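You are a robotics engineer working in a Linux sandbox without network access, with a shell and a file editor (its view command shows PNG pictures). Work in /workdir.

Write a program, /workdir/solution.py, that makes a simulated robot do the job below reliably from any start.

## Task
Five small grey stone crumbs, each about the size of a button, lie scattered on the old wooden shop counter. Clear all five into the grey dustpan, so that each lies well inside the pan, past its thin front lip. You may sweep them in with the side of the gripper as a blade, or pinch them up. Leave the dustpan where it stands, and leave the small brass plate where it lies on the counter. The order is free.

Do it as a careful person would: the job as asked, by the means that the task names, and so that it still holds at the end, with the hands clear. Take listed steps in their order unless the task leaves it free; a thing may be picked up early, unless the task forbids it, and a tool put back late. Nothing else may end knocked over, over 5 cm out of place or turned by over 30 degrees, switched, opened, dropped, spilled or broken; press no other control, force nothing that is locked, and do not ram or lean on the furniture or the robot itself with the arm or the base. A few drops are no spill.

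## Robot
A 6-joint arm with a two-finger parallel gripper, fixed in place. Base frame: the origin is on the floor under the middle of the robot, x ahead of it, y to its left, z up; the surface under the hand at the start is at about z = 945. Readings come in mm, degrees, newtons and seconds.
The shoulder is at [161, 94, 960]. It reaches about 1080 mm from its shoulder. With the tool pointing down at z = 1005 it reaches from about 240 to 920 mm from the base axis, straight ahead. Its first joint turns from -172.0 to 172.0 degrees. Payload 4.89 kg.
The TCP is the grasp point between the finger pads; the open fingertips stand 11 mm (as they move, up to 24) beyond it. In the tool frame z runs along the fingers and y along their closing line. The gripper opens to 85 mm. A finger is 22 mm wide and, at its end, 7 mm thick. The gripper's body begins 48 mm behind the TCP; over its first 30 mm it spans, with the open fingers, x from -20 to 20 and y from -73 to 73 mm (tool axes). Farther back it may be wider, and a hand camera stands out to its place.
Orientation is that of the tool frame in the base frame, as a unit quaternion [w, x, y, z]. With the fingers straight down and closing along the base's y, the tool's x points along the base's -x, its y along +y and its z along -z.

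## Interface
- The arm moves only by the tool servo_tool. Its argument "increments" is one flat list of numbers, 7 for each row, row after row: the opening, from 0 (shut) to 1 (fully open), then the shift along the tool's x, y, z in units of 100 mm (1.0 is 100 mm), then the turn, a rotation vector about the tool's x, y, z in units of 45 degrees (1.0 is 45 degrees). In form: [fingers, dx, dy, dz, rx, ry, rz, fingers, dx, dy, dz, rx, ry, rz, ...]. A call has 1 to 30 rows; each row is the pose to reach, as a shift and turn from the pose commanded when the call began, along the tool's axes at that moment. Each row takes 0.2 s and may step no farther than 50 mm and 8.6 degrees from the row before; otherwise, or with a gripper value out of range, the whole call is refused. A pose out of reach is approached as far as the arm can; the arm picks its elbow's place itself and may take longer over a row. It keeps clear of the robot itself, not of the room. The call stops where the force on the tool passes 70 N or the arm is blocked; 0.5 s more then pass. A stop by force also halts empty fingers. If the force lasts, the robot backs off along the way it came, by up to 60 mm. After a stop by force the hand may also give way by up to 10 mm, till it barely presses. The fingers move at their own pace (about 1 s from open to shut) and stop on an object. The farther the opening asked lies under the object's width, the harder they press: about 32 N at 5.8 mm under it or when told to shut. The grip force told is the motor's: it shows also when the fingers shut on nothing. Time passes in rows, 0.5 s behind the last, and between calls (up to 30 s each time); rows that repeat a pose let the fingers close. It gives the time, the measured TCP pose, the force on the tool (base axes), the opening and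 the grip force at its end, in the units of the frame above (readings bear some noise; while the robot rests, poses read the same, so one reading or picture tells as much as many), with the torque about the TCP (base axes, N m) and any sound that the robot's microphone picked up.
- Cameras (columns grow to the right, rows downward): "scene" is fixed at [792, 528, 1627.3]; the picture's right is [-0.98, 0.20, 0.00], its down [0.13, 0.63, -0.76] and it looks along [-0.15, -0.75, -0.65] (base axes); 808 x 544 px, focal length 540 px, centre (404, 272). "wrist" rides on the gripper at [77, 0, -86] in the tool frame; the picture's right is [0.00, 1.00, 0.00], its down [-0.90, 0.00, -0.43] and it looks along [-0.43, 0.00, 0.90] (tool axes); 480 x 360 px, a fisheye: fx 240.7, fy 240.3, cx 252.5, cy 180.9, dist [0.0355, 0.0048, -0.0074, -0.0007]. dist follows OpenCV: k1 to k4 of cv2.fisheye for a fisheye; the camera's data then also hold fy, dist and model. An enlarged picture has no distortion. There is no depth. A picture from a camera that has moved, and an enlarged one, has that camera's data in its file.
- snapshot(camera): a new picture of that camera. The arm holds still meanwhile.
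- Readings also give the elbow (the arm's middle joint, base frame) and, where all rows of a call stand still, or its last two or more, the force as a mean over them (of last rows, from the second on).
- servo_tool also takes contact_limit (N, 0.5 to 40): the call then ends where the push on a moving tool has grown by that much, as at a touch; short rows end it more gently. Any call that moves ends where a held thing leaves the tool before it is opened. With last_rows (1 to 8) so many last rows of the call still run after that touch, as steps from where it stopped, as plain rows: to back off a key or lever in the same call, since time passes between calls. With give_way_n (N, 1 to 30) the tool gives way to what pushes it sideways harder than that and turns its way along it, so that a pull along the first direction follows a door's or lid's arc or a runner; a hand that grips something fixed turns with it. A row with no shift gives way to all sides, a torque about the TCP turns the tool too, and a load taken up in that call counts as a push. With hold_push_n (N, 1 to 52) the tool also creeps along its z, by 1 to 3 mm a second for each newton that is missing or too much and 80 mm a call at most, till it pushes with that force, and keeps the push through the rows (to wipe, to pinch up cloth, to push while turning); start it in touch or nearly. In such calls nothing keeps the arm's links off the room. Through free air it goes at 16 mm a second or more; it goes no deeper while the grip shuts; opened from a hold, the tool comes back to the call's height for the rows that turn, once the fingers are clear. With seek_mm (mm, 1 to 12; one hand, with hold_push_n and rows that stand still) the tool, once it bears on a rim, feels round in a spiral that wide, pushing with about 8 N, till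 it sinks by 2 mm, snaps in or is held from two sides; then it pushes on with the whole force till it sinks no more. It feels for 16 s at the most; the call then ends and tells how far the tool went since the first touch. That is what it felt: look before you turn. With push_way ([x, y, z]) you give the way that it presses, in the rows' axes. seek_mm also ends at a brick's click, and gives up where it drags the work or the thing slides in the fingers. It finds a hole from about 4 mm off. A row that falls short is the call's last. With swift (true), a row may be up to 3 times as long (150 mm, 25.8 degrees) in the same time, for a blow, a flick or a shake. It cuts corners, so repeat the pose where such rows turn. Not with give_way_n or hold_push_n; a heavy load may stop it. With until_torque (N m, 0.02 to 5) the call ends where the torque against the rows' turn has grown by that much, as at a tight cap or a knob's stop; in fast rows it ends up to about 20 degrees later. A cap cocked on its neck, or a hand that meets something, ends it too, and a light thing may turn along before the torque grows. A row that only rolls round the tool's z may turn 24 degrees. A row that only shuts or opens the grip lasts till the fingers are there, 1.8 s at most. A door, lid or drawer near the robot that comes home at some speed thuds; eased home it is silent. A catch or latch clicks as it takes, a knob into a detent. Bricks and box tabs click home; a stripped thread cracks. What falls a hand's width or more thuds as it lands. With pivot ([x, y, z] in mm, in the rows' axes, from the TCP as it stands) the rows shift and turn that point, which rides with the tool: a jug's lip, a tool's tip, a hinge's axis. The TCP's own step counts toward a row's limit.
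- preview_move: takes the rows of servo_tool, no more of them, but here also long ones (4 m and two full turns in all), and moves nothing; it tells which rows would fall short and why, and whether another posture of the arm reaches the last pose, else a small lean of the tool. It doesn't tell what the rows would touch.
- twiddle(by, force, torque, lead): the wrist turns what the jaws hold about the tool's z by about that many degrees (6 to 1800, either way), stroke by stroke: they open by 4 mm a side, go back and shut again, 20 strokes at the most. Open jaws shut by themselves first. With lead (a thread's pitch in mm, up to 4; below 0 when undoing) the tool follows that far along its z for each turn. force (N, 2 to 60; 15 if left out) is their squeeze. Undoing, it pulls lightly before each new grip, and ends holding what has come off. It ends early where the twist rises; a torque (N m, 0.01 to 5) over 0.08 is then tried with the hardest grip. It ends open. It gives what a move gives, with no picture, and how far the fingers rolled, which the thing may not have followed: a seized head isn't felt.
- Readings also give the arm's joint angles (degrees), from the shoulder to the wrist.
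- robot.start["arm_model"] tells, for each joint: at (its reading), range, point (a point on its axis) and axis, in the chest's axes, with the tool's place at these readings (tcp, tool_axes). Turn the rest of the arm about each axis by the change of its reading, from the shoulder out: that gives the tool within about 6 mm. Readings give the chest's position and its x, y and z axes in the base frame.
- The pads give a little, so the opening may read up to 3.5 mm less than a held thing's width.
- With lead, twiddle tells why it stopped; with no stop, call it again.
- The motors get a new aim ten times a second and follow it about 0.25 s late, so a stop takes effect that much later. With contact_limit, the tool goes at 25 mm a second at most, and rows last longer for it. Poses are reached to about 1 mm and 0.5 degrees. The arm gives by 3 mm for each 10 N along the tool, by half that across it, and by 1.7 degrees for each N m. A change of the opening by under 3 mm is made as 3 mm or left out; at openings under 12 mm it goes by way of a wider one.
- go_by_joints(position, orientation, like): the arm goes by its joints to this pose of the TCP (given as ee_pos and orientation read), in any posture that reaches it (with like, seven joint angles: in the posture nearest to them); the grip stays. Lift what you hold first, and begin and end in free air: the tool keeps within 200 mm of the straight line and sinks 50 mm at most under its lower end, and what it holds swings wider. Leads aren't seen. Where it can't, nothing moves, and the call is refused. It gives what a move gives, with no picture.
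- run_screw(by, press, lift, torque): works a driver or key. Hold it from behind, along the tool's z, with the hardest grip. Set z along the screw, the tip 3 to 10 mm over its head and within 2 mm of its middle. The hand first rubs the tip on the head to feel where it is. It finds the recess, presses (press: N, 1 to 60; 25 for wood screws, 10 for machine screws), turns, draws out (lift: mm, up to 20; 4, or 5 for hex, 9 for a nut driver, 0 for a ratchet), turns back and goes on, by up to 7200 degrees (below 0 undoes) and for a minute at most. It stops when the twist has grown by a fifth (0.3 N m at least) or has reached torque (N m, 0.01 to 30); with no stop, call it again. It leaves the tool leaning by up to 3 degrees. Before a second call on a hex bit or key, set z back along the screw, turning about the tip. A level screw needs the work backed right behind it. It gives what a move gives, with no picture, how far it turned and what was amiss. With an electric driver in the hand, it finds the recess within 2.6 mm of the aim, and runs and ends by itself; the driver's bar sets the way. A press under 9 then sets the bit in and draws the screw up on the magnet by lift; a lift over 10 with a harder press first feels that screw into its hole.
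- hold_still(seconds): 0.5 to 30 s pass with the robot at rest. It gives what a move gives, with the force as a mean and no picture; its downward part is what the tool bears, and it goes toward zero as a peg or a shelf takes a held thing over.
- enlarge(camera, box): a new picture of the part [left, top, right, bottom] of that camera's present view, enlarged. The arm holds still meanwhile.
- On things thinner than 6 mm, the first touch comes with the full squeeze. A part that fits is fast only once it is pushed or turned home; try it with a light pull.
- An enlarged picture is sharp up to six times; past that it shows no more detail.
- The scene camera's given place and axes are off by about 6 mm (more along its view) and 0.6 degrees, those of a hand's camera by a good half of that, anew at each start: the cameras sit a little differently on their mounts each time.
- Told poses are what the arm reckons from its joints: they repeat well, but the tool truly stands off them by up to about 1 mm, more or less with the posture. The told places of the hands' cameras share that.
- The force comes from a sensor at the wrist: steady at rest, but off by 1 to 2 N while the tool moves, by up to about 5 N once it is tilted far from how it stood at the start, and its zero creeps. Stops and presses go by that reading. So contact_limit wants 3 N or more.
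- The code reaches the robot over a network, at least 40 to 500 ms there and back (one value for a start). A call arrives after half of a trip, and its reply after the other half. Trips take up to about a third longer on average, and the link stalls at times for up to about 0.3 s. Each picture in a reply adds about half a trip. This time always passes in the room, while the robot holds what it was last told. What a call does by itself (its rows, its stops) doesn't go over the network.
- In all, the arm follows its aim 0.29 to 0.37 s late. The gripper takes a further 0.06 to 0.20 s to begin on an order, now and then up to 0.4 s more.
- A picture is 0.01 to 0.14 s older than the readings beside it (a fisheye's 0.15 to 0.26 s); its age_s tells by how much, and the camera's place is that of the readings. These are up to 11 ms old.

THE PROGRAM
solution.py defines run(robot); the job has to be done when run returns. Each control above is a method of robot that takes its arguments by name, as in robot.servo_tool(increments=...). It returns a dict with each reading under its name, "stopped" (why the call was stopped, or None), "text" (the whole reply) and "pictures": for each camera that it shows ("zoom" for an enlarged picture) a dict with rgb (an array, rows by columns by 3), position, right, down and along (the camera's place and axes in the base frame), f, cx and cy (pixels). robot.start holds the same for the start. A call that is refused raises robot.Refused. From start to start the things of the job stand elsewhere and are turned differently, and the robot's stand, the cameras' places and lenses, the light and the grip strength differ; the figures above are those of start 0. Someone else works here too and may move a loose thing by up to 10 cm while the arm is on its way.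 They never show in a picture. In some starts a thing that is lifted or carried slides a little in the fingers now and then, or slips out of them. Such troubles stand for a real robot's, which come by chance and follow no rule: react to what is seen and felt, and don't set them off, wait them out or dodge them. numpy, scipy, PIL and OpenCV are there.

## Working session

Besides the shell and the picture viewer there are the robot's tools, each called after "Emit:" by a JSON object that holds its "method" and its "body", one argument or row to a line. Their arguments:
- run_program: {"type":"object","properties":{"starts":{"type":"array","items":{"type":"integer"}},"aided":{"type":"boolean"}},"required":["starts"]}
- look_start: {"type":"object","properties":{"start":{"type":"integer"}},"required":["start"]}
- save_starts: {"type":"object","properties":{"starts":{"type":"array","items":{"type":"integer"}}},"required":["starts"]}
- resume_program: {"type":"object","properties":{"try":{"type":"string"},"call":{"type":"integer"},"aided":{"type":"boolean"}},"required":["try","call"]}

Start 0 reads:
clock: 0.0
ee_pos: [430.6, -200.7, 1275.2]
orientation: [0.0, -0.001, 1.0, 0.001]
force: [0.0, 0.0, 0.0]
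moment: [0.0, 0.0, 0.0]
width: 85.1
gripper_force: 0.0
joint angles: [-47.0, -9.1, 0.0, 78.6, 69.4, 89.9, -47.2]
elbow: [18.9, 54.1, 1380.0]
chest position: [0.1, 0.0, 960.1]
chest axes: [[1.0, 0.0, 0.0], [0.0, 1.0, 0.0], [0.0, 0.0, 1.0]]
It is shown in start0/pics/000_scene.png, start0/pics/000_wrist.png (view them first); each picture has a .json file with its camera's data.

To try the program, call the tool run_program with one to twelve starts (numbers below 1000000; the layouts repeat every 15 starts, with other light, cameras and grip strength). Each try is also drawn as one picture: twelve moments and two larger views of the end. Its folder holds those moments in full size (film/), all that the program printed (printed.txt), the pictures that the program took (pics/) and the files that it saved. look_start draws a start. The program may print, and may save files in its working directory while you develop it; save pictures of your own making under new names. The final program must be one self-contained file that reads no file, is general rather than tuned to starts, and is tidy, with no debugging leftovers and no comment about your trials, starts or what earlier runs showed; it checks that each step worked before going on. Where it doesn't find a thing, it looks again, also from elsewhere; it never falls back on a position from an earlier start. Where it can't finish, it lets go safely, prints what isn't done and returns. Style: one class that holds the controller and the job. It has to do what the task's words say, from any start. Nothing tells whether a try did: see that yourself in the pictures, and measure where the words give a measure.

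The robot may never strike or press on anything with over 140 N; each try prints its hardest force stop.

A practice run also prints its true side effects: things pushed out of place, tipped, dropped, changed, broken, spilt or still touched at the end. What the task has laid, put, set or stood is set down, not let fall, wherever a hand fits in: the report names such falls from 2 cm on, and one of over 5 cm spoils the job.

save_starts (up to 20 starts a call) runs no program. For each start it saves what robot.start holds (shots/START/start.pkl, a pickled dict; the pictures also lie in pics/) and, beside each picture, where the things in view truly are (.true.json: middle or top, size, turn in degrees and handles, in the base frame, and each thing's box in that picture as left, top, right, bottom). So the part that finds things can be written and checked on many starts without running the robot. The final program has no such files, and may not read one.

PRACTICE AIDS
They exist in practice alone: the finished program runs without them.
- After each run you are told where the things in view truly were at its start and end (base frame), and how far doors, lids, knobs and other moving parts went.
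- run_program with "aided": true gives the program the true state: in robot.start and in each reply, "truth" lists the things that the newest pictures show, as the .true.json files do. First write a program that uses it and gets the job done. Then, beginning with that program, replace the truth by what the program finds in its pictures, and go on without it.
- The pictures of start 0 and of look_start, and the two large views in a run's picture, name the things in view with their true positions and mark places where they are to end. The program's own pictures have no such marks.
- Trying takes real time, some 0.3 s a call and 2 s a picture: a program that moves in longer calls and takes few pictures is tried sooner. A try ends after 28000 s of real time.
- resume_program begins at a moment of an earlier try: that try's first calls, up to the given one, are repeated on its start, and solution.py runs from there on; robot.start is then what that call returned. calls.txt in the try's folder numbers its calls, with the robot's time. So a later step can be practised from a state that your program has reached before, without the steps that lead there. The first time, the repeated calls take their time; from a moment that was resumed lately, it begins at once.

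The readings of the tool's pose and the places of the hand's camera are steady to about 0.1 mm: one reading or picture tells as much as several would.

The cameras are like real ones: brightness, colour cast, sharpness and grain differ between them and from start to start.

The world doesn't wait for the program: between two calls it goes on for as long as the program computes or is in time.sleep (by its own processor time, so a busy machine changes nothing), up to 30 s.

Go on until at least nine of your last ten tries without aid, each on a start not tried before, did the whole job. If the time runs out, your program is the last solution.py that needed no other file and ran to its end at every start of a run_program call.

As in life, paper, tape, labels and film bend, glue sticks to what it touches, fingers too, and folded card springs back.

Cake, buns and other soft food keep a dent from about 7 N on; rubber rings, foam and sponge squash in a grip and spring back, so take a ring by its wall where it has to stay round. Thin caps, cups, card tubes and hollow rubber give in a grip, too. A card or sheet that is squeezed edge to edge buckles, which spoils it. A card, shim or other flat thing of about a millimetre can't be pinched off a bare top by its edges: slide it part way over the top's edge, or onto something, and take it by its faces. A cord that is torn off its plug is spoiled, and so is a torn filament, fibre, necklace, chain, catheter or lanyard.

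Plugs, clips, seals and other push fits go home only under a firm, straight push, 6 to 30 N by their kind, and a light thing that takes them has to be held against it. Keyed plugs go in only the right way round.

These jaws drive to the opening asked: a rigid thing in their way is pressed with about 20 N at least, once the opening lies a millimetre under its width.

```bash
cd /workdir; ls -laR . | head -50; cat start0/pics/*.json; nproc; free -g; python3 -c "import cv2, scipy, numpy; print(cv2.__version__, scipy.__version__, numpy.__version__)"
```

```text
.:
total 16
drwxr-xr-x  4 agent agent 4096 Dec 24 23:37 .
drwxr-xr-x 22 root  root  4096 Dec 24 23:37 ..
drwxr-xr-x  2 agent agent 4096 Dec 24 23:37 pics
drwxr-xr-x  3 agent agent 4096 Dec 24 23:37 start0

./pics:
total 8
drwxr-xr-x 2 agent agent 4096 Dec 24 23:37 .
drwxr-xr-x 4 agent agent 4096 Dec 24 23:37 ..

./start0:
total 12
drwxr-xr-x 3 agent agent 4096 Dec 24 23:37 .
drwxr-xr-x 4 agent agent 4096 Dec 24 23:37 ..
drwxr-xr-x 2 agent agent 4096 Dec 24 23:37 pics

./start0/pics:
total 876
drwxr-xr-x 2 agent agent   4096 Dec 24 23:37 .
drwxr-xr-x 3 agent agent   4096 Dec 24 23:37 ..
-rw-r--r-- 1 agent agent    194 Jan  1  1970 000_scene.json
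-rw-r--r-- 1 agent agent 640116 Jan  1  1970 000_scene.png
-rw-r--r-- 1 agent agent    267 Jan  1  1970 000_wrist.json
-rw-r--r-- 1 agent agent 236804 Jan  1  1970 000_wrist.png
{"position": [792.0, 528.0, 1627.3], "right": [-0.9794, 0.2021, 0.0], "down": [0.1306, 0.6327, -0.7633], "along": [-0.1543, -0.7476, -0.646], "f": 540.2, "cx": 404.0, "cy": 272.0, "age_s": 0.04}{"position": [354.1, -201.3, 1361.4], "right": [-0.0016, 1.0, 0.0004], "down": [0.9029, 0.0012, 0.43], "along": [0.43, 0.0012, -0.9029], "f": 240.7, "cx": 252.5, "cy": 180.9, "fy": 240.3, "dist": [0.0355, 0.0048, -0.0074, -0.0007], "model": "fisheye", "age_s": 0.178}2
               total        used        free      shared  buff/cache   available
Mem:               3           0           3           0           0           3
Swap:              0           0           0
4.12.0 1.16.1 2.3.5
```

View /workdir/start0/pics/000_scene.png

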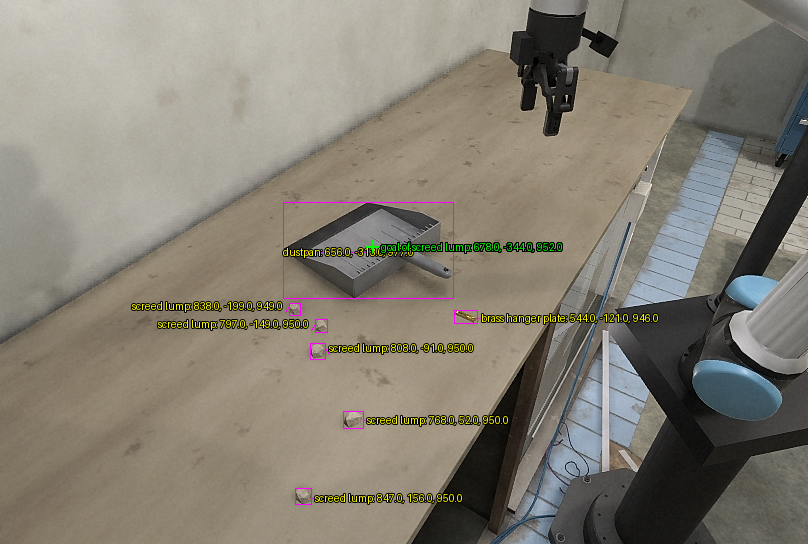

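View /workdir/start0/pics/000_wrist.png

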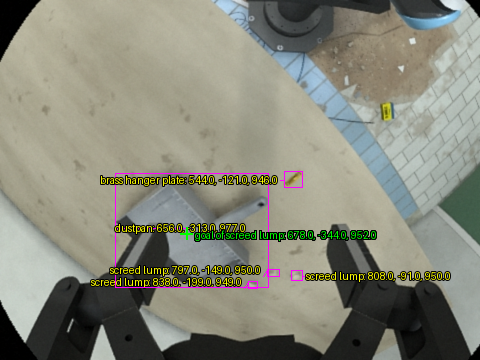

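Emit:
{"method": "save_starts", "body": {
  "starts": [0,1,2,3,4,5,6,7,8,9,10,11,12,13,14,15,16,17,18,19]
}}

```text
shots/0: start.pkl, pics/000_scene.true.json, pics/000_wrist.true.json
shots/1: start.pkl, pics/000_scene.true.json, pics/000_wrist.true.json
shots/2: start.pkl, pics/000_scene.true.json, pics/000_wrist.true.json
shots/3: start.pkl, pics/000_scene.true.json, pics/000_wrist.true.json
shots/4: start.pkl, pics/000_scene.true.json, pics/000_wrist.true.json
shots/5: start.pkl, pics/000_scene.true.json, pics/000_wrist.true.json
shots/6: start.pkl, pics/000_scene.true.json, pics/000_wrist.true.json
shots/7: start.pkl, pics/000_scene.true.json, pics/000_wrist.true.json
shots/8: start.pkl, pics/000_scene.true.json, pics/000_wrist.true.json
shots/9: start.pkl, pics/000_scene.true.json, pics/000_wrist.true.json
shots/10: start.pkl, pics/000_scene.true.json, pics/000_wrist.true.json
shots/11: start.pkl, pics/000_scene.true.json, pics/000_wrist.true.json
shots/12: start.pkl, pics/000_scene.true.json, pics/000_wrist.true.json
shots/13: start.pkl, pics/000_scene.true.json, pics/000_wrist.true.json
shots/14: start.pkl, pics/000_scene.true.json, pics/000_wrist.true.json
shots/15: start.pkl, pics/000_scene.true.json, pics/000_wrist.true.json
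shots/16: start.pkl, pics/000_scene.true.json, pics/000_wrist.true.json
shots/17: start.pkl, pics/000_scene.true.json, pics/000_wrist.true.json
shots/18: start.pkl, pics/000_scene.true.json, pics/000_wrist.true.json
shots/19: start.pkl, pics/000_scene.true.json, pics/000_wrist.true.json
```

```bash
cd /workdir; ls -R shots/0; cat shots/0/pics/*.true.json; python3 -c "
import pickle,numpy as np
d=pickle.load(open('shots/0/start.pkl','rb'))
for k,v in d.items():
    if k=='pictures':
        for c,p in v.items():
            print(c,{a:(b.shape if hasattr(b,'shape') and b.ndim>1 else b) for a,b in p.items()})
    else: print(k,repr(v))
"
```

```text
shots/0:
pics
start.pkl

shots/0/pics:
000_scene.json
000_scene.png
000_scene.true.json
000_wrist.json
000_wrist.png
000_wrist.true.json
{"time_s": 0.0, "things": [{"name": "screed lump", "centre": [838.0, -199.0, 949.0], "size": [27.0, 19.0, 9.0], "yaw": 92.0, "tilt": 0, "foot_top_z": [945.0, 954.0], "box": [289, 303, 300, 315]}, {"name": "dustpan", "centre": [656.0, -313.0, 977.0], "size": [343.0, 245.0, 64.0], "yaw": -55.0, "tilt": 0, "foot_top_z": [945.0, 1009.0], "handles": [[588.0, -216.0, 994.0]], "box": [283, 202, 453, 298]}, {"name": "screed lump", "centre": [797.0, -149.0, 950.0], "size": [29.0, 21.0, 10.0], "yaw": 87.0, "tilt": 0, "foot_top_z": [945.0, 955.0], "box": [315, 319, 327, 332]}, {"name": "screed lump", "centre": [768.0, 52.0, 950.0], "size": [32.0, 23.0, 11.0], "yaw": -173.0, "tilt": 0, "foot_top_z": [945.0, 956.0], "box": [343, 411, 363, 428]}, {"name": "screed lump", "centre": [847.0, 156.0, 950.0], "size": [24.0, 16.0, 9.0], "yaw": -40.0, "tilt": 0, "foot_top_z": [945.0, 954.0], "box": [295, 488, 311, 504]}, {"name": "screed lump", "centre": [808.0, -91.0, 950.0], "size": [30.0, 25.0, 11.0], "yaw": -120.0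, "tilt": 0, "foot_top_z": [945.0, 956.0], "box": [310, 343, 325, 359]}, {"name": "brass hanger plate", "centre": [544.0, -121.0, 946.0], "size": [40.0, 12.0, 2.0], "yaw": 135.0, "tilt": 0, "foot_top_z": [945.0, 947.0], "box": [454, 310, 477, 323]}]}{"time_s": 0.0, "things": [{"name": "screed lump", "centre": [838.0, -199.0, 949.0], "size": [27.0, 19.0, 9.0], "yaw": 92.0, "tilt": 0, "foot_top_z": [945.0, 954.0], "box": [248, 281, 257, 288]}, {"name": "dustpan", "centre": [656.0, -313.0, 977.0], "size": [343.0, 245.0, 64.0], "yaw": -55.0, "tilt": 0, "foot_top_z": [945.0, 1009.0], "handles": [[588.0, -216.0, 994.0]], "box": [115, 173, 268, 287]}, {"name": "screed lump", "centre": [797.0, -149.0, 950.0], "size": [29.0, 21.0, 10.0], "yaw": 87.0, "tilt": 0, "foot_top_z": [945.0, 955.0], "box": [267, 269, 279, 276]}, {"name": "screed lump", "centre": [768.0, 52.0, 950.0], "size": [32.0, 23.0, 11.0], "yaw": -173.0, "tilt": 0, "foot_top_z": [945.0, 956.0]}, {"name": "screed lump", "centre": [847.0, 156.0, 950.0], "size": [24.0, 16.0, 9.0], "yaw": -40.0, "tilt": 0, "foot_top_z": [945.0, 954.0]}, {"name": "screed lump", "centre": [808.0, -91.0, 950.0], "size": [30.0, 25.0, 11.0], "yaw": -120.0, "tilt": 0, "foot_top_z": [945.0, 956.0], "box": [291, 270, 302, 280]}, {"name": "brass hanger plate", "centre": [544.0, -121.0, 946.0], "size": [40.0, 12.0, 2.0], "yaw": 135.0, "tilt": 0, "foot_top_z": [945.0, 947.0], "box": [284, 171, 302, 187]}]}stopped None
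text 'clock: 0.0\nee_pos: [430.6, -200.7, 1275.2]\norientation: [0.0, -0.001, 1.0, 0.001]\nforce: [0.0, 0.0, 0.0]\nmoment: [0.0, 0.0, 0.0]\nwidth: 85.1\ngripper_force: 0.0\njoint angles: [-47.0, -9.1, 0.0, 78.6, 69.4, 89.9, -47.2]\nelbow: [18.9, 54.1, 1380.0]\nchest position: [0.1, 0.0, 960.1]\nchest axes: [[1.0, 0.0, 0.0], [0.0, 1.0, 0.0], [0.0, 0.0, 1.0]]'
clock 0.0
ee_pos [430.6, -200.7, 1275.2]
orientation [0.0, -0.001, 1.0, 0.001]
force [0.0, 0.0, 0.0]
moment [0.0, 0.0, 0.0]
width 85.1
gripper_force 0.0
joint angles [-47.0, -9.1, 0.0, 78.6, 69.4, 89.9, -47.2]
elbow [18.9, 54.1, 1380.0]
chest position [0.1, 0.0, 960.1]
chest axes [[1.0, 0.0, 0.0], [0.0, 1.0, 0.0], [0.0, 0.0, 1.0]]
scene {'position': array([ 792. ,  528. , 1627.3]), 'right': array([-0.9794,  0.2021,  0.    ]), 'down': array([ 0.1306,  0.6327, -0.7633]), 'along': array([-0.1543, -0.7476, -0.646 ]), 'f': 540.2, 'cx': 404.0, 'cy': 272.0, 'age_s': 0.04, 'rgb': (544, 808, 3)}
wrist {'position': array([ 354.1, -201.3, 1361.4]), 'right': array([-1.6e-03,  1.0e+00,  4.0e-04]), 'down': array([0.9029, 0.0012, 0.43  ]), 'along': array([ 0.43  ,  0.0012, -0.9029]), 'f': 240.7, 'cx': 252.5, 'cy': 180.9, 'fy': 240.3, 'dist': array([ 0.0355,  0.0048, -0.0074, -0.0007]), 'model': 'fisheye', 'age_s': 0.178, 'rgb': (360, 480, 3)}
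arm_model {'at': [-47.04, -9.14, 0.0, 78.6, 69.43, 89.93, -47.15], 'range': [[-170.0, 170.0], [-95.0, 112.0], [0.0, 0.0], [2.0, 164.0], [-66.0, 273.0], [-170.0, 170.0], [-175.0, 175.0]], 'point': [[60.0, 0.0, 0.0], [161.0, 94.0, 0.0], [161.0, 94.0, 0.0], [19.1, 54.2, 419.6], [269.2, -214.4, 557.2], [362.2, -127.9, 557.2], [430.4, -201.0, 457.1]], 'axis': [[0.0, 0.0, 1.0], [0.7319, 0.6815, 0.0], [0.0, 0.0, 0.0], [0.7319, 0.6815, 0.0], [-0.7319, -0.6815, 0.0], [-0.6815, 0.7319, 0.0005], [0.0005, 0.0011, -1.0]], 'slides': [False, False, False, False, False, False, False], 'tcp': [430.5, -200.8, 315.1], 'tool_axes': [[-1.0, -0.0019, -0.0005], [-0.0019, 1.0, 0.0011], [0.0005, 0.0011, -1.0]]}
```

```bash
cd /workdir; mkdir -p dev; cat > dev/mont.py <<'E'
import pickle,numpy as np,cv2
for g in range(0,20,4):
    ims=[]
    for s in range(g,g+4):
        d=pickle.load(open(f'shots/{s}/start.pkl','rb'))
        im=d['pictures']['scene']['rgb'][:,:,::-1].copy()
        cv2.putText(im,str(s),(10,30),0,1,(0,0,255),2)
        ims.append(im)
    cv2.imwrite(f'dev/m{g}.png',np.vstack([np.hstack(ims[:2]),np.hstack(ims[2:])]))
E
python3 dev/mont.py
```

```text
(no output)
```

View /workdir/dev/m0.png

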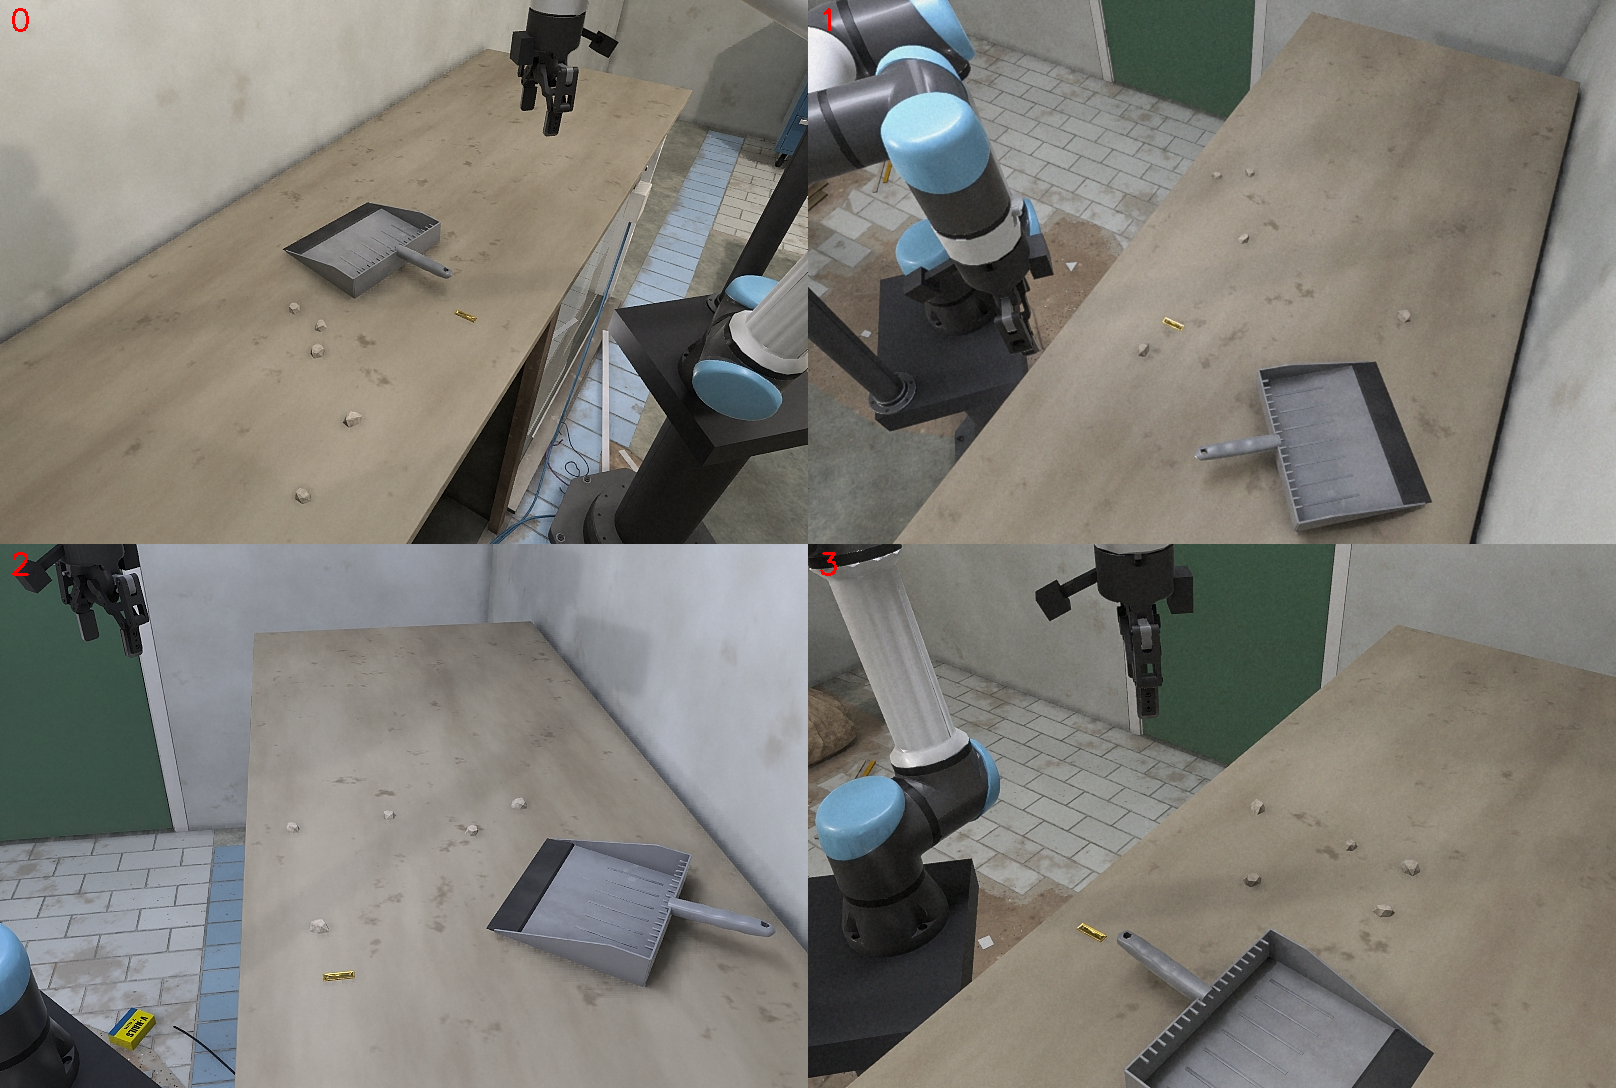

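View /workdir/dev/m4.png

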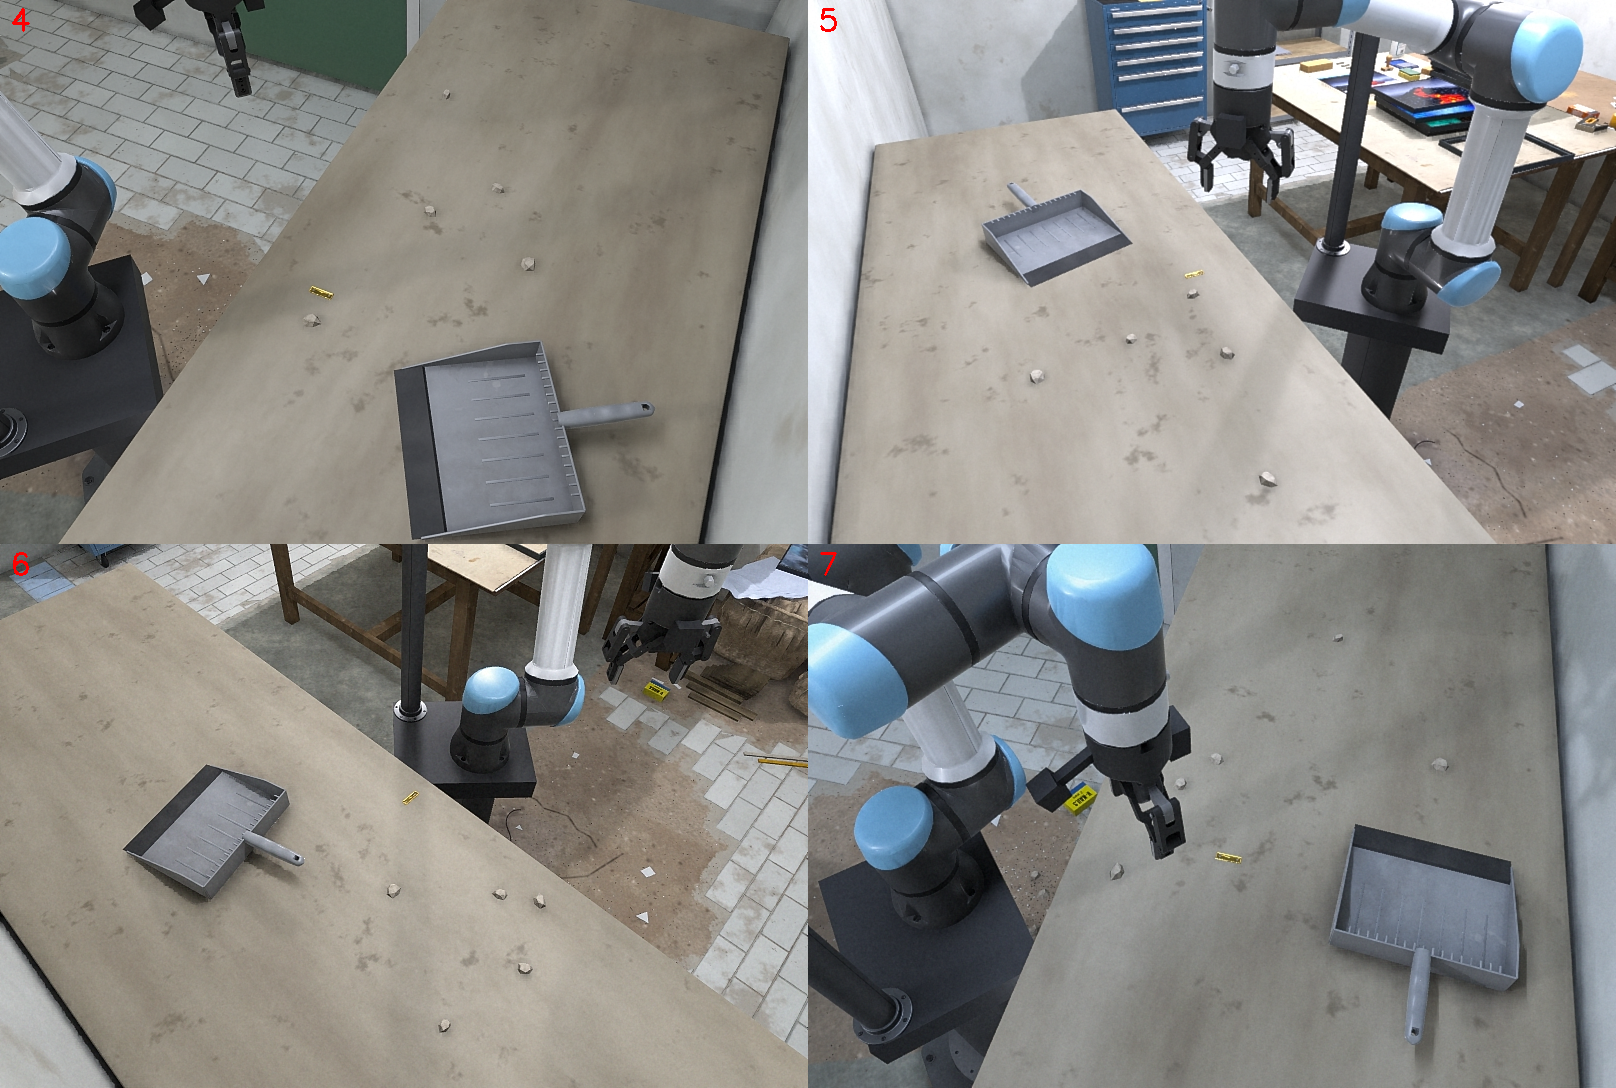

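View /workdir/dev/m8.png

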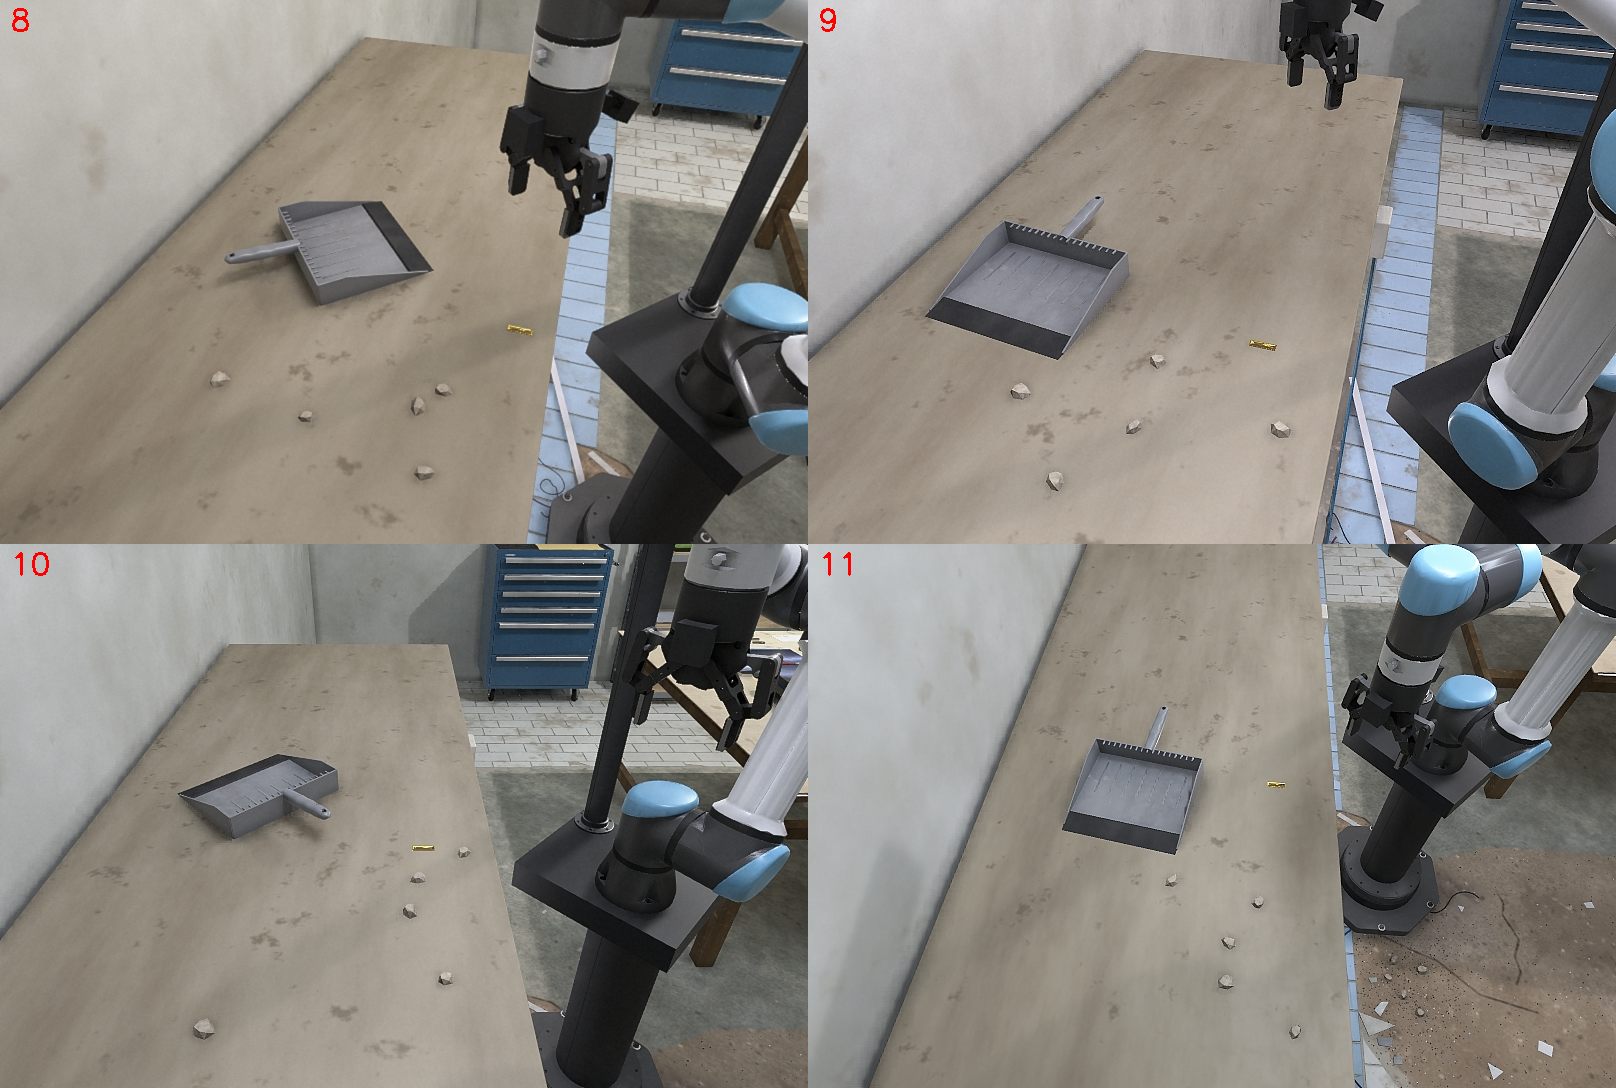

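View /workdir/dev/m12.png

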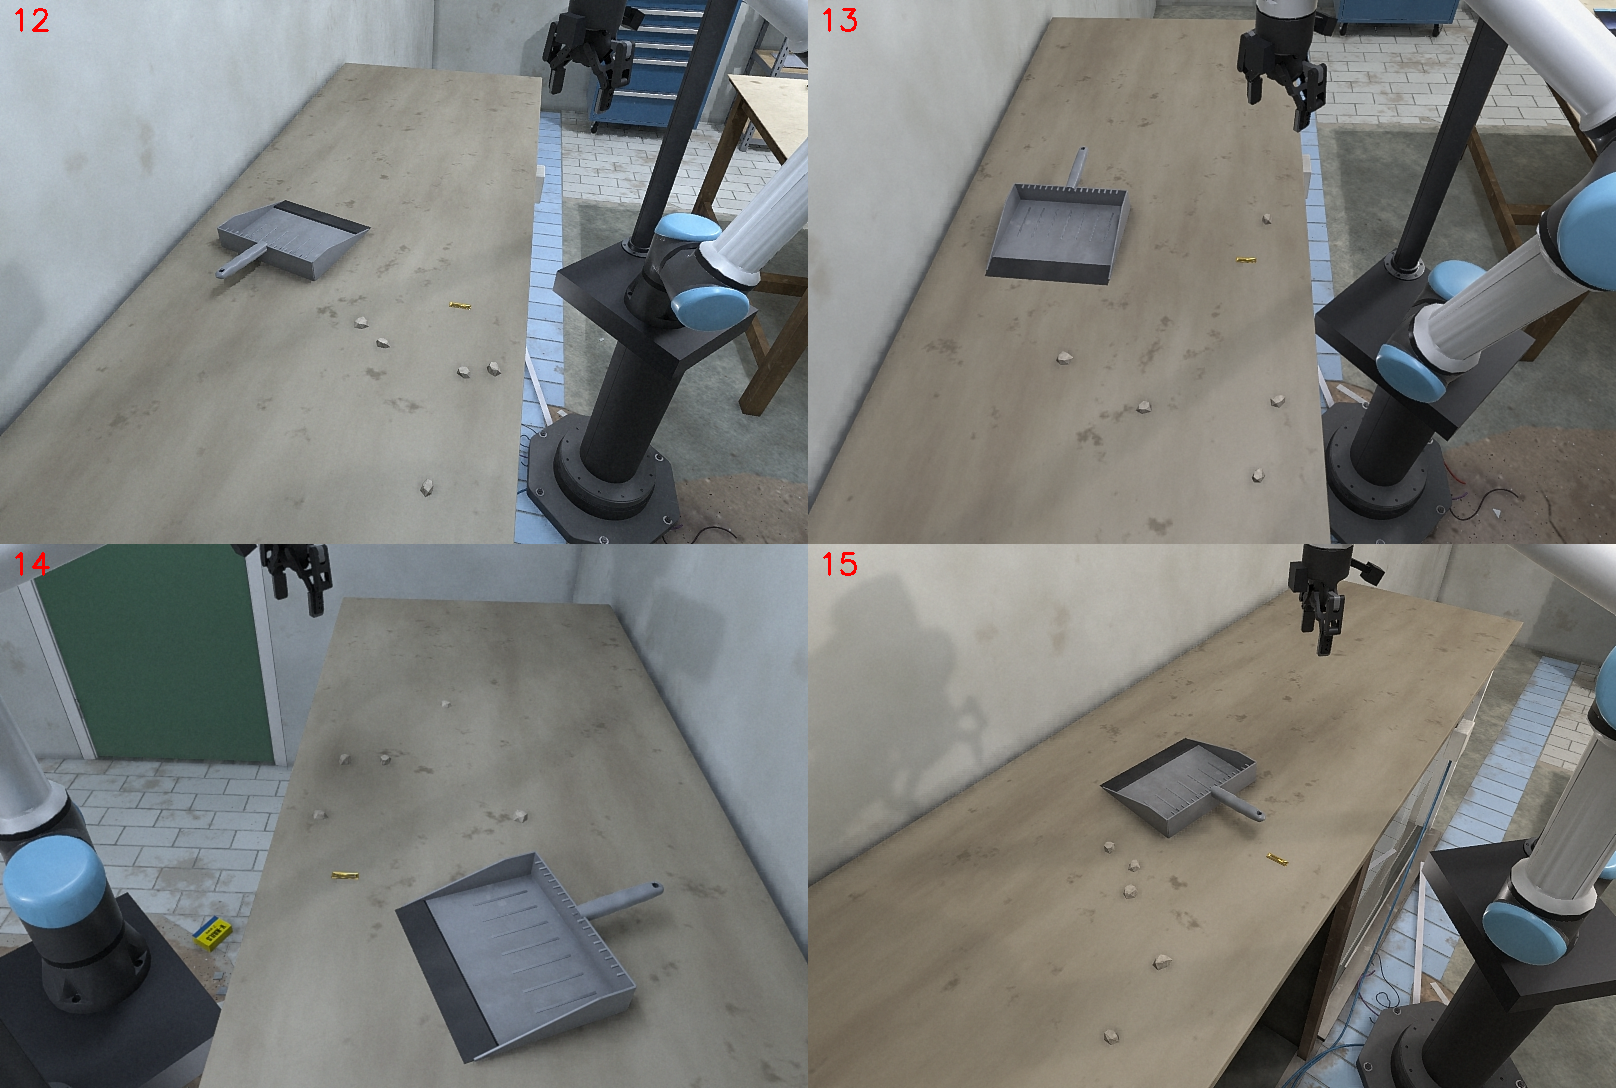

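```bash
cd /workdir; cat > dev/tab.py <<'E'
import pickle,numpy as np,json
for s in range(20):
    d=pickle.load(open(f'shots/{s}/start.pkl','rb'))
    t=json.load(open(f'shots/{s}/pics/000_scene.true.json'))['things']
    p=d['pictures']['scene']
    print(s,'ee',d['ee_pos'],'chest',d['chest position'],'sh',d['arm_model']['point'][1],'cam',p['position'],p['along'],p['f'])
    for x in sorted(t,key=lambda x:x['name']):
        print('    ',x['name'][:6],[int(v) for v in x['centre']],[int(v) for v in x['size']],int(x['yaw']),x['tilt'] or '', '' if 'box' in x else 'NOBOX', 'r=%d'%np.hypot(*x['centre'][:2]))
E
python3 dev/tab.py
```

```text
0 ee [430.6, -200.7, 1275.2] chest [0.1, 0.0, 960.1] sh [161.0, 94.0, 0.0] cam [ 792.   528.  1627.3] [-0.1543 -0.7476 -0.646 ] 540.2
     brass  [544, -121, 946] [40, 12, 2] 135   r=557
     dustpa [656, -313, 977] [343, 245, 64] -55   r=726
     screed [838, -199, 949] [27, 19, 9] 92   r=861
     screed [797, -149, 950] [29, 21, 10] 87   r=810
     screed [768, 52, 950] [32, 23, 11] -173   r=769
     screed [847, 156, 950] [24, 16, 9] -40   r=861
     screed [808, -91, 950] [30, 25, 11] -120   r=813
1 ee [265.2, -393.1, 1257.6] chest [0.1, 0.1, 960.1] sh [195.9, 23.9, 0.0] cam [ 374.3 -810.9 1859. ] [ 0.1776  0.5636 -0.8067] 576.3
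     brass  [468, -270, 946] [40, 12, 2] 135   r=540
     dustpa [604, -551, 977] [343, 245, 64] -7   r=817
     screed [732, 61, 949] [27, 19, 9] 113   r=734
     screed [659, -117, 950] [29, 21, 10] -140   r=669
     screed [404, -305, 950] [32, 23, 11] 38   r=506
     screed [661, 71, 950] [24, 16, 9] 155   r=664
     screed [881, -380, 950] [30, 25, 11] -119   r=959
2 ee [379.5, 81.2, 1287.9] chest [-0.0, 0.0, 960.0] sh [83.4, 136.0, 0.0] cam [-132.  -768.5 1639.1] [ 0.6594  0.49   -0.5702] 747.3
     dustpa [681, -572, 977] [343, 245, 64] 97   r=889
     screed [721, -281, 949] [27, 19, 9] 13   r=773
     screed [552, -45, 950] [29, 21, 10] 83   r=553
     screed [401, -236, 950] [32, 23, 11] -80   r=465
     screed [674, -148, 950] [24, 16, 9] 141   r=690
     screed [836, -304, 950] [30, 25, 11] 93   r=889
3 ee [437.9, -181.2, 1254.5] chest [-0.0, -0.0, 960.0] sh [156.3, 98.8, 0.0] cam [ 371.3 -891.2 1625.4] [ 0.1595  0.7788 -0.6066] 747.3
     brass  [354, -226, 946] [40, 12, 2] 135   r=419
     dustpa [495, -417, 977] [343, 245, 64] -50   r=647
     screed [573, -171, 949] [27, 19, 9] 22   r=597
     screed [724, -260, 950] [29, 21, 10] 162   r=769
     screed [618, -14, 950] [32, 23, 11] -108   r=618
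     screed [727, -126, 950] [24, 16, 9] -136   r=737
     screed [790, -188, 950] [30, 25, 11] 82   r=812
4 ee [436.3, -30.3, 1275.1] chest [0.2, -0.0, 959.8] sh [119.0, 124.7, 0.0] cam [ 383.6 -800.5 1840.7] [ 0.2043  0.5534 -0.8075] 665.6
     brass  [472, -193, 946] [40, 12, 2] 135   r=509
     dustpa [667, -525, 977] [343, 245, 64] 165   r=848
     screed [700, -98, 949] [27, 19, 9] -68   r=706
     screed [835, -90, 950] [29, 21, 10] 123   r=839
     screed [443, -239, 950] [32, 23, 11] -37   r=503
     screed [847, 180, 950] [24, 16, 9] 58   r=865
     screed [808, -261, 950] [30, 25, 11] -138   r=849
5 ee [497.0, -258.5, 1245.3] chest [-0.1, -0.0, 960.1] sh [159.1, 96.1, 0.0] cam [1151.5  -56.6 1605.8] [-0.7469 -0.289  -0.5989] 537.8
     brass  [339, -396, 946] [40, 12, 2] 135   r=521
     dustpa [305, -774, 977] [343, 245, 64] 61   r=831
     screed [403, -374, 949] [27, 19, 9] -21   r=549
     screed [734, -129, 950] [29, 21, 10] -101   r=745
     screed [529, -260, 950] [32, 23, 11] -127   r=589
     screed [555, -427, 950] [24, 16, 9] -8   r=700
     screed [688, -530, 950] [30, 25, 11] -149   r=868
6 ee [356.8, 152.1, 1300.5] chest [0.1, -0.1, 960.0] sh [51.8, 137.8, 0.0] cam [ 978.  -227.5 1843.8] [-0.5672  0.0189 -0.8234] 548.4
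     dustpa [407, -531, 977] [343, 245, 64] -120   r=669
     screed [674, -7, 949] [27, 19, 9] 89   r=674
     screed [536, -32, 950] [29, 21, 10] 81   r=536
     screed [551, 39, 950] [32, 23, 11] 174   r=552
     screed [763, -150, 950] [24, 16, 9] 137   r=777
     screed [524, -225, 950] [30, 25, 11] -63   r=570
7 ee [318.3, -350.6, 1266.3] chest [0.1, 0.0, 960.0] sh [190.8, 43.9, 0.0] cam [ 178.6 -725.2 1831.9] [ 0.2815  0.4928 -0.8234] 667.8
     brass  [477, -279, 946] [40, 12, 2] 135   r=552
     dustpa [637, -534, 977] [343, 245, 64] 42   r=831
     screed [484, -115, 949] [27, 19, 9] 36   r=497
     screed [562, -100, 950] [29, 21, 10] -48   r=570
     screed [317, -212, 950] [32, 23, 11] -150   r=381
     screed [928, 39, 950] [24, 16, 9] -9   r=928
     screed [882, -308, 950] [30, 25, 11] -97   r=934
8 ee [462.3, -108.8, 1264.9] chest [-0.0, 0.0, 959.8] sh [136.9, 114.6, 0.0] cam [ 849.3  283.4 1642.2] [-0.3604 -0.6671 -0.652 ] 578.6
     brass  [384, -186, 946] [40, 12, 2] 135   r=426
     dustpa [596, -509, 977] [343, 245, 64] 176   r=783
     screed [554, -141, 949] [27, 19, 9] 134   r=571
     screed [644, -41, 950] [29, 21, 10] -25   r=645
     screed [602, -134, 950] [32, 23, 11] 47   r=616
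     screed [748, -194, 950] [24, 16, 9] 150   r=772
     screed [839, -314, 950] [30, 25, 11] -19   r=895
9 ee [244.0, -406.4, 1264.6] chest [-0.0, -0.0, 960.2] sh [197.0, 16.4, 0.0] cam [ 799.9  322.4 1649.4] [-0.3797 -0.6926 -0.6132] 673.1
     brass  [390, -274, 946] [40, 12, 2] 135   r=476
     dustpa [609, -590, 977] [343, 245, 64] 39   r=847
     screed [543, -318, 949] [27, 19, 9] -69   r=629
     screed [733, -192, 950] [29, 21, 10] -92   r=757
     screed [453, -130, 950] [32, 23, 11] -75   r=471
     screed [619, -223, 950] [24, 16, 9] -167   r=657
     screed [731, -353, 950] [30, 25, 11] 87   r=811
10 ee [377.8, 91.4, 1289.2] chest [-0.0, 0.0, 959.9] sh [78.8, 136.7, 0.0] cam [1010.   285.3 1571.3] [-0.5862 -0.5843 -0.5612] 571.1
     dustpa [505, -560, 977] [343, 245, 64] -91   r=754
     screed [368, -198, 949] [27, 19, 9] 14   r=417
     screed [474, -208, 950] [29, 21, 10] 162   r=517
     screed [536, -165, 950] [32, 23, 11] -138   r=560
     screed [596, -39, 950] [24, 16, 9] -24   r=597
     screed [864, -201, 950] [30, 25, 11] 61   r=887
11 ee [533.3, 56.6, 1222.4] chest [0.0, -0.0, 960.1] sh [82.7, 136.1, 0.0] cam [1095.4  308.8 1837.7] [-0.3668 -0.424  -0.828 ] 518.6
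     brass  [540, -125, 946] [40, 12, 2] 135   r=554
     dustpa [742, -329, 977] [343, 245, 64] 35   r=811
     screed [757, 50, 949] [27, 19, 9] -168   r=758
     screed [852, 72, 950] [29, 21, 10] 113   r=855
     screed [853, -90, 950] [32, 23, 11] -4   r=857
     screed [870, 253, 950] [24, 16, 9] -161   r=906
     screed [901, 122, 950] [30, 25, 11] -63   r=909
12 ee [378.9, -83.1, 1322.0] chest [-0.1, 0.1, 959.9] sh [145.8, 108.1, 0.0] cam [1046.1  461.4 1631.7] [-0.4179 -0.6586 -0.6258] 546.9
     brass  [547, -118, 946] [40, 12, 2] 135   r=559
     dustpa [764, -457, 977] [343, 245, 64] -151   r=890
     screed [639, 16, 949] [27, 19, 9] 104   r=639
     screed [717, -112, 950] [29, 21, 10] -62   r=725
     screed [593, 35, 950] [32, 23, 11] -122   r=594
     screed [806, 149, 950] [24, 16, 9] -140   r=819
     screed [725, -174, 950] [30, 25, 11] -54   r=745
13 ee [247.0, -299.0, 1301.2] chest [0.2, 0.1, 959.9] sh [196.0, 23.2, 0.0] cam [ 778.5  167.7 1777.8] [-0.4349 -0.4785 -0.7628] 565.2
     brass  [259, -335, 946] [40, 12, 2] 135   r=423
     dustpa [450, -672, 977] [343, 245, 64] 42   r=808
     screed [599, -219, 949] [27, 19, 9] -23   r=637
     screed [430, -84, 950] [29, 21, 10] -7   r=438
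     screed [148, -386, 950] [32, 23, 11] -149   r=413
     screed [539, -19, 950] [24, 16, 9] 16   r=539
     screed [644, -385, 950] [30, 25, 11] 90   r=750
14 ee [523.6, 56.2, 1245.4] chest [0.1, -0.2, 959.9] sh [83.4, 136.0, 0.0] cam [  -5.2 -739.6 1610.8] [ 0.522   0.5617 -0.6418] 630.3
     brass  [383, -211, 946] [40, 12, 2] 135   r=437
     dustpa [502, -487, 977] [343, 245, 64] 157   r=699
     screed [622, -31, 949] [27, 19, 9] -143   r=622
     screed [439, -75, 950] [29, 21, 10] 122   r=445
     screed [570, 20, 950] [32, 23, 11] 17   r=570
     screed [849, 35, 950] [24, 16, 9] 120   r=849
     screed [683, -299, 950] [30, 25, 11] 172   r=745
15 ee [447.7, -338.1, 1256.2] chest [0.0, -0.0, 959.9] sh [174.7, 76.7, 0.0] cam [ 768.3  500.6 1667.3] [-0.1263 -0.7166 -0.686 ] 537.8
     brass  [544, -121, 946] [40, 12, 2] 135   r=557
     dustpa [656, -313, 977] [343, 245, 64] -55   r=726
     screed [838, -199, 949] [27, 19, 9] 92   r=861
     screed [797, -149, 950] [29, 21, 10] 87   r=810
     screed [768, 52, 950] [32, 23, 11] -173   r=769
     screed [847, 156, 950] [24, 16, 9] -40   r=861
     screed [808, -91, 950] [30, 25, 11] -120   r=813
16 ee [323.8, -302.3, 1317.7] chest [-0.0, 0.1, 960.0] sh [188.3, 50.8, 0.0] cam [ 776.5  410.8 1658.4] [-0.2354 -0.7147 -0.6587] 517.5
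     brass  [468, -270, 946] [40, 12, 2] 135   r=540
     dustpa [604, -551, 977] [343, 245, 64] -7   r=817
     screed [732, 61, 949] [27, 19, 9] 113   r=734
     screed [659, -117, 950] [29, 21, 10] -140   r=669
     screed [404, -305, 950] [32, 23, 11] 38   r=506
     screed [661, 71, 950] [24, 16, 9] 155   r=664
     screed [881, -380, 950] [30, 25, 11] -119   r=959
17 ee [407.1, -209.5, 1235.4] chest [-0.2, 0.0, 959.9] sh [166.4, 87.9, 0.0] cam [1090.8 -233.7 1901.2] [-0.5144 -0.0649 -0.8551] 569.8
     brass  [349, -315, 946] [40, 12, 2] 135   r=470
     dustpa [681, -572, 977] [343, 245, 64] 97   r=889
     screed [721, -281, 949] [27, 19, 9] 13   r=773
     screed [552, -45, 950] [29, 21, 10] 83   r=553
     screed [401, -236, 950] [32, 23, 11] -80   r=465
     screed [674, -148, 950] [24, 16, 9] 141   r=690
     screed [836, -304, 950] [30, 25, 11] 93   r=889
18 ee [455.4, -326.0, 1263.7] chest [0.0, -0.1, 960.1] sh [172.5, 79.9, 0.0] cam [ 961.5 -339.9 1812.5] [-0.507   0.1258 -0.8527] 606.9
     brass  [354, -226, 946] [40, 12, 2] 135   r=419
     dustpa [495, -417, 977] [343, 245, 64] -50   r=647
     screed [573, -171, 949] [27, 19, 9] 22   r=597
     screed [724, -260, 950] [29, 21, 10] 162   r=769
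     screed [618, -14, 950] [32, 23, 11] -108   r=618
     screed [727, -126, 950] [24, 16, 9] -136   r=737
     screed [790, -188, 950] [30, 25, 11] 82   r=812
19 ee [429.2, 201.5, 1241.9] chest [0.1, -0.2, 960.0] sh [36.1, 135.9, 0.0] cam [1364.6  159.5 1607.8] [-0.7318 -0.352  -0.5835] 593.9
     dustpa [667, -525, 977] [343, 245, 64] 165   r=848
     screed [700, -98, 949] [27, 19, 9] -68   r=706
     screed [835, -90, 950] [29, 21, 10] 123   r=839
     screed [443, -239, 950] [32, 23, 11] -37   r=503
     screed [847, 180, 950] [24, 16, 9] 58   r=865
     screed [808, -261, 950] [30, 25, 11] -138   r=849
```

```bash
cd /workdir; cat > solution.py <<'E'
import numpy as np, pickle
from scipy.spatial.transform import Rotation as Rot

def orient(yaw, lean=0.0):
    return Rot.from_euler('z', yaw) * Rot.from_euler('y', np.pi - lean)

class Job:
    def __init__(s, robot):
        s.r = robot; s.last = robot.start; s.grip = 1.0; s.log = []
        s.truth = robot.start['truth']
    def pose(s):
        q = s.last['orientation']
        return np.array(s.last['ee_pos']), Rot.from_quat([q[1], q[2], q[3], q[0]])
    def move(s, p, R, grip=None, step=40, **kw):
        if grip is not None: s.grip = grip
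        p0, R0 = s.pose()
        d = R0.inv().apply(np.array(p) - p0); w = (R0.inv() * R).as_rotvec()
        n = int(max(1, np.ceil(np.linalg.norm(d) / step), np.ceil(np.degrees(np.linalg.norm(w)) / 7)))
        rows = []
        for i in range(1, n + 1):
            rows += [s.grip] + list(d * i / n / 100) + list(np.degrees(w) * i / n / 45)
        s.last = s.r.servo_tool(increments=[float(x) for x in rows], **kw)
        p1, R1 = s.pose()
        l = s.last
        print('move', np.round(p, 1), 'err', np.round(p1 - p, 1), 'rot %.1f' % np.degrees((R1.inv() * R).magnitude()), 'F', l['force'], 'w', l['width'], l['gripper_force'], l['stopped'], 't', l['clock'], list(l.get('pictures', {})))
    def fingers(s, g):
        s.grip = g
        s.last = s.r.servo_tool(increments=[g, 0, 0, 0, 0, 0, 0])
        l = s.last
        print('fingers', g, l['ee_pos'], 'F', l['force'], 'w', l['width'], l['gripper_force'], l['stopped'], 't', l['clock'])
    def shot(s, cam, tag, box=None):
        r = s.r.snapshot(camera=cam) if box is None else s.r.enlarge(camera=cam, box=box)
        pic = list(r['pictures'].values())[0]
        print(tag, list(r['pictures']), pic['rgb'].shape, pic['f'], pic['cx'], pic['cy'], pic['along'], list(r.keys()) if len(s.log) < 3 else '')
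        s.log.append((tag, pic, r.get('truth'), s.last['ee_pos'], s.last['orientation'], s.last['width']))
        return r
    def run(s):
        pan = [t for t in s.truth if t['name'] == 'dustpan'][0]
        lumps = [t for t in s.truth if 'lump' in t['name']]
        lumps = list({tuple(t['centre']): t for t in lumps}.values())
        a = np.radians(pan['yaw']); u = np.array([np.cos(a), np.sin(a)]); v = np.array([-u[1], u[0]])
        b = lumps[0]['box']
        print(s.truth)
        s.move([600, -100, 1200], orient(0))
        s.shot('wrist', 'high')
        s.shot('wrist', 'highz', [120, 60, 360, 240])
        c = np.array(pan['centre'][:2]) + 50 * u
        yaw = np.arctan2(c[1], c[0] - 60)
        s.move([*c, 1150], orient(yaw))
        s.shot('wrist', 'pan')
        spots = [(20, -60), (20, 0), (20, 60), (70, -30), (70, 30)]
        for t, sp in zip(lumps, spots):
            c2 = np.array(t['centre'][:2])
            rad = np.arctan2(c2[1], c2[0] - 60)
            yaw = (np.radians(t['yaw']) - rad + np.pi / 2) % np.pi - np.pi / 2 + rad
            R = orient(yaw)
            s.move([*c2, 1050], R, grip=0.6)
            r = s.shot('wrist', 'hover')
            s.shot('wrist', 'hoverz', [192, 125, 312, 215])
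            s.move([*c2, 985], R)
            s.move([*c2, 960], R, contact_limit=4)
            p, _ = s.pose()
            s.move([*c2, 970], R)
            s.fingers(0.0)
            s.shot('wrist', 'gripped')
            s.move([*c2, 1060], R)
            q = np.array(pan['centre'][:2]) + sp[0] * u + sp[1] * v
            R = orient(np.arctan2(q[1], q[0] - 60))
            s.move([*q, 1060], R)
            s.shot('wrist', 'overpan')
            s.move([*q, 990], R)
            s.move([*q, 960], R, contact_limit=4)
            s.fingers((s.last['width'] + 14) / 85)
            s.move([*q, 1060], R)
        s.move([*c, 1150], R, grip=1.0)
        s.shot('wrist', 'end')
        s.shot('scene', 'end')
        pickle.dump(s.log, open('log.pkl', 'wb'))

def run(robot):
    Job(robot).run()
E
```

```text
(no output)
```

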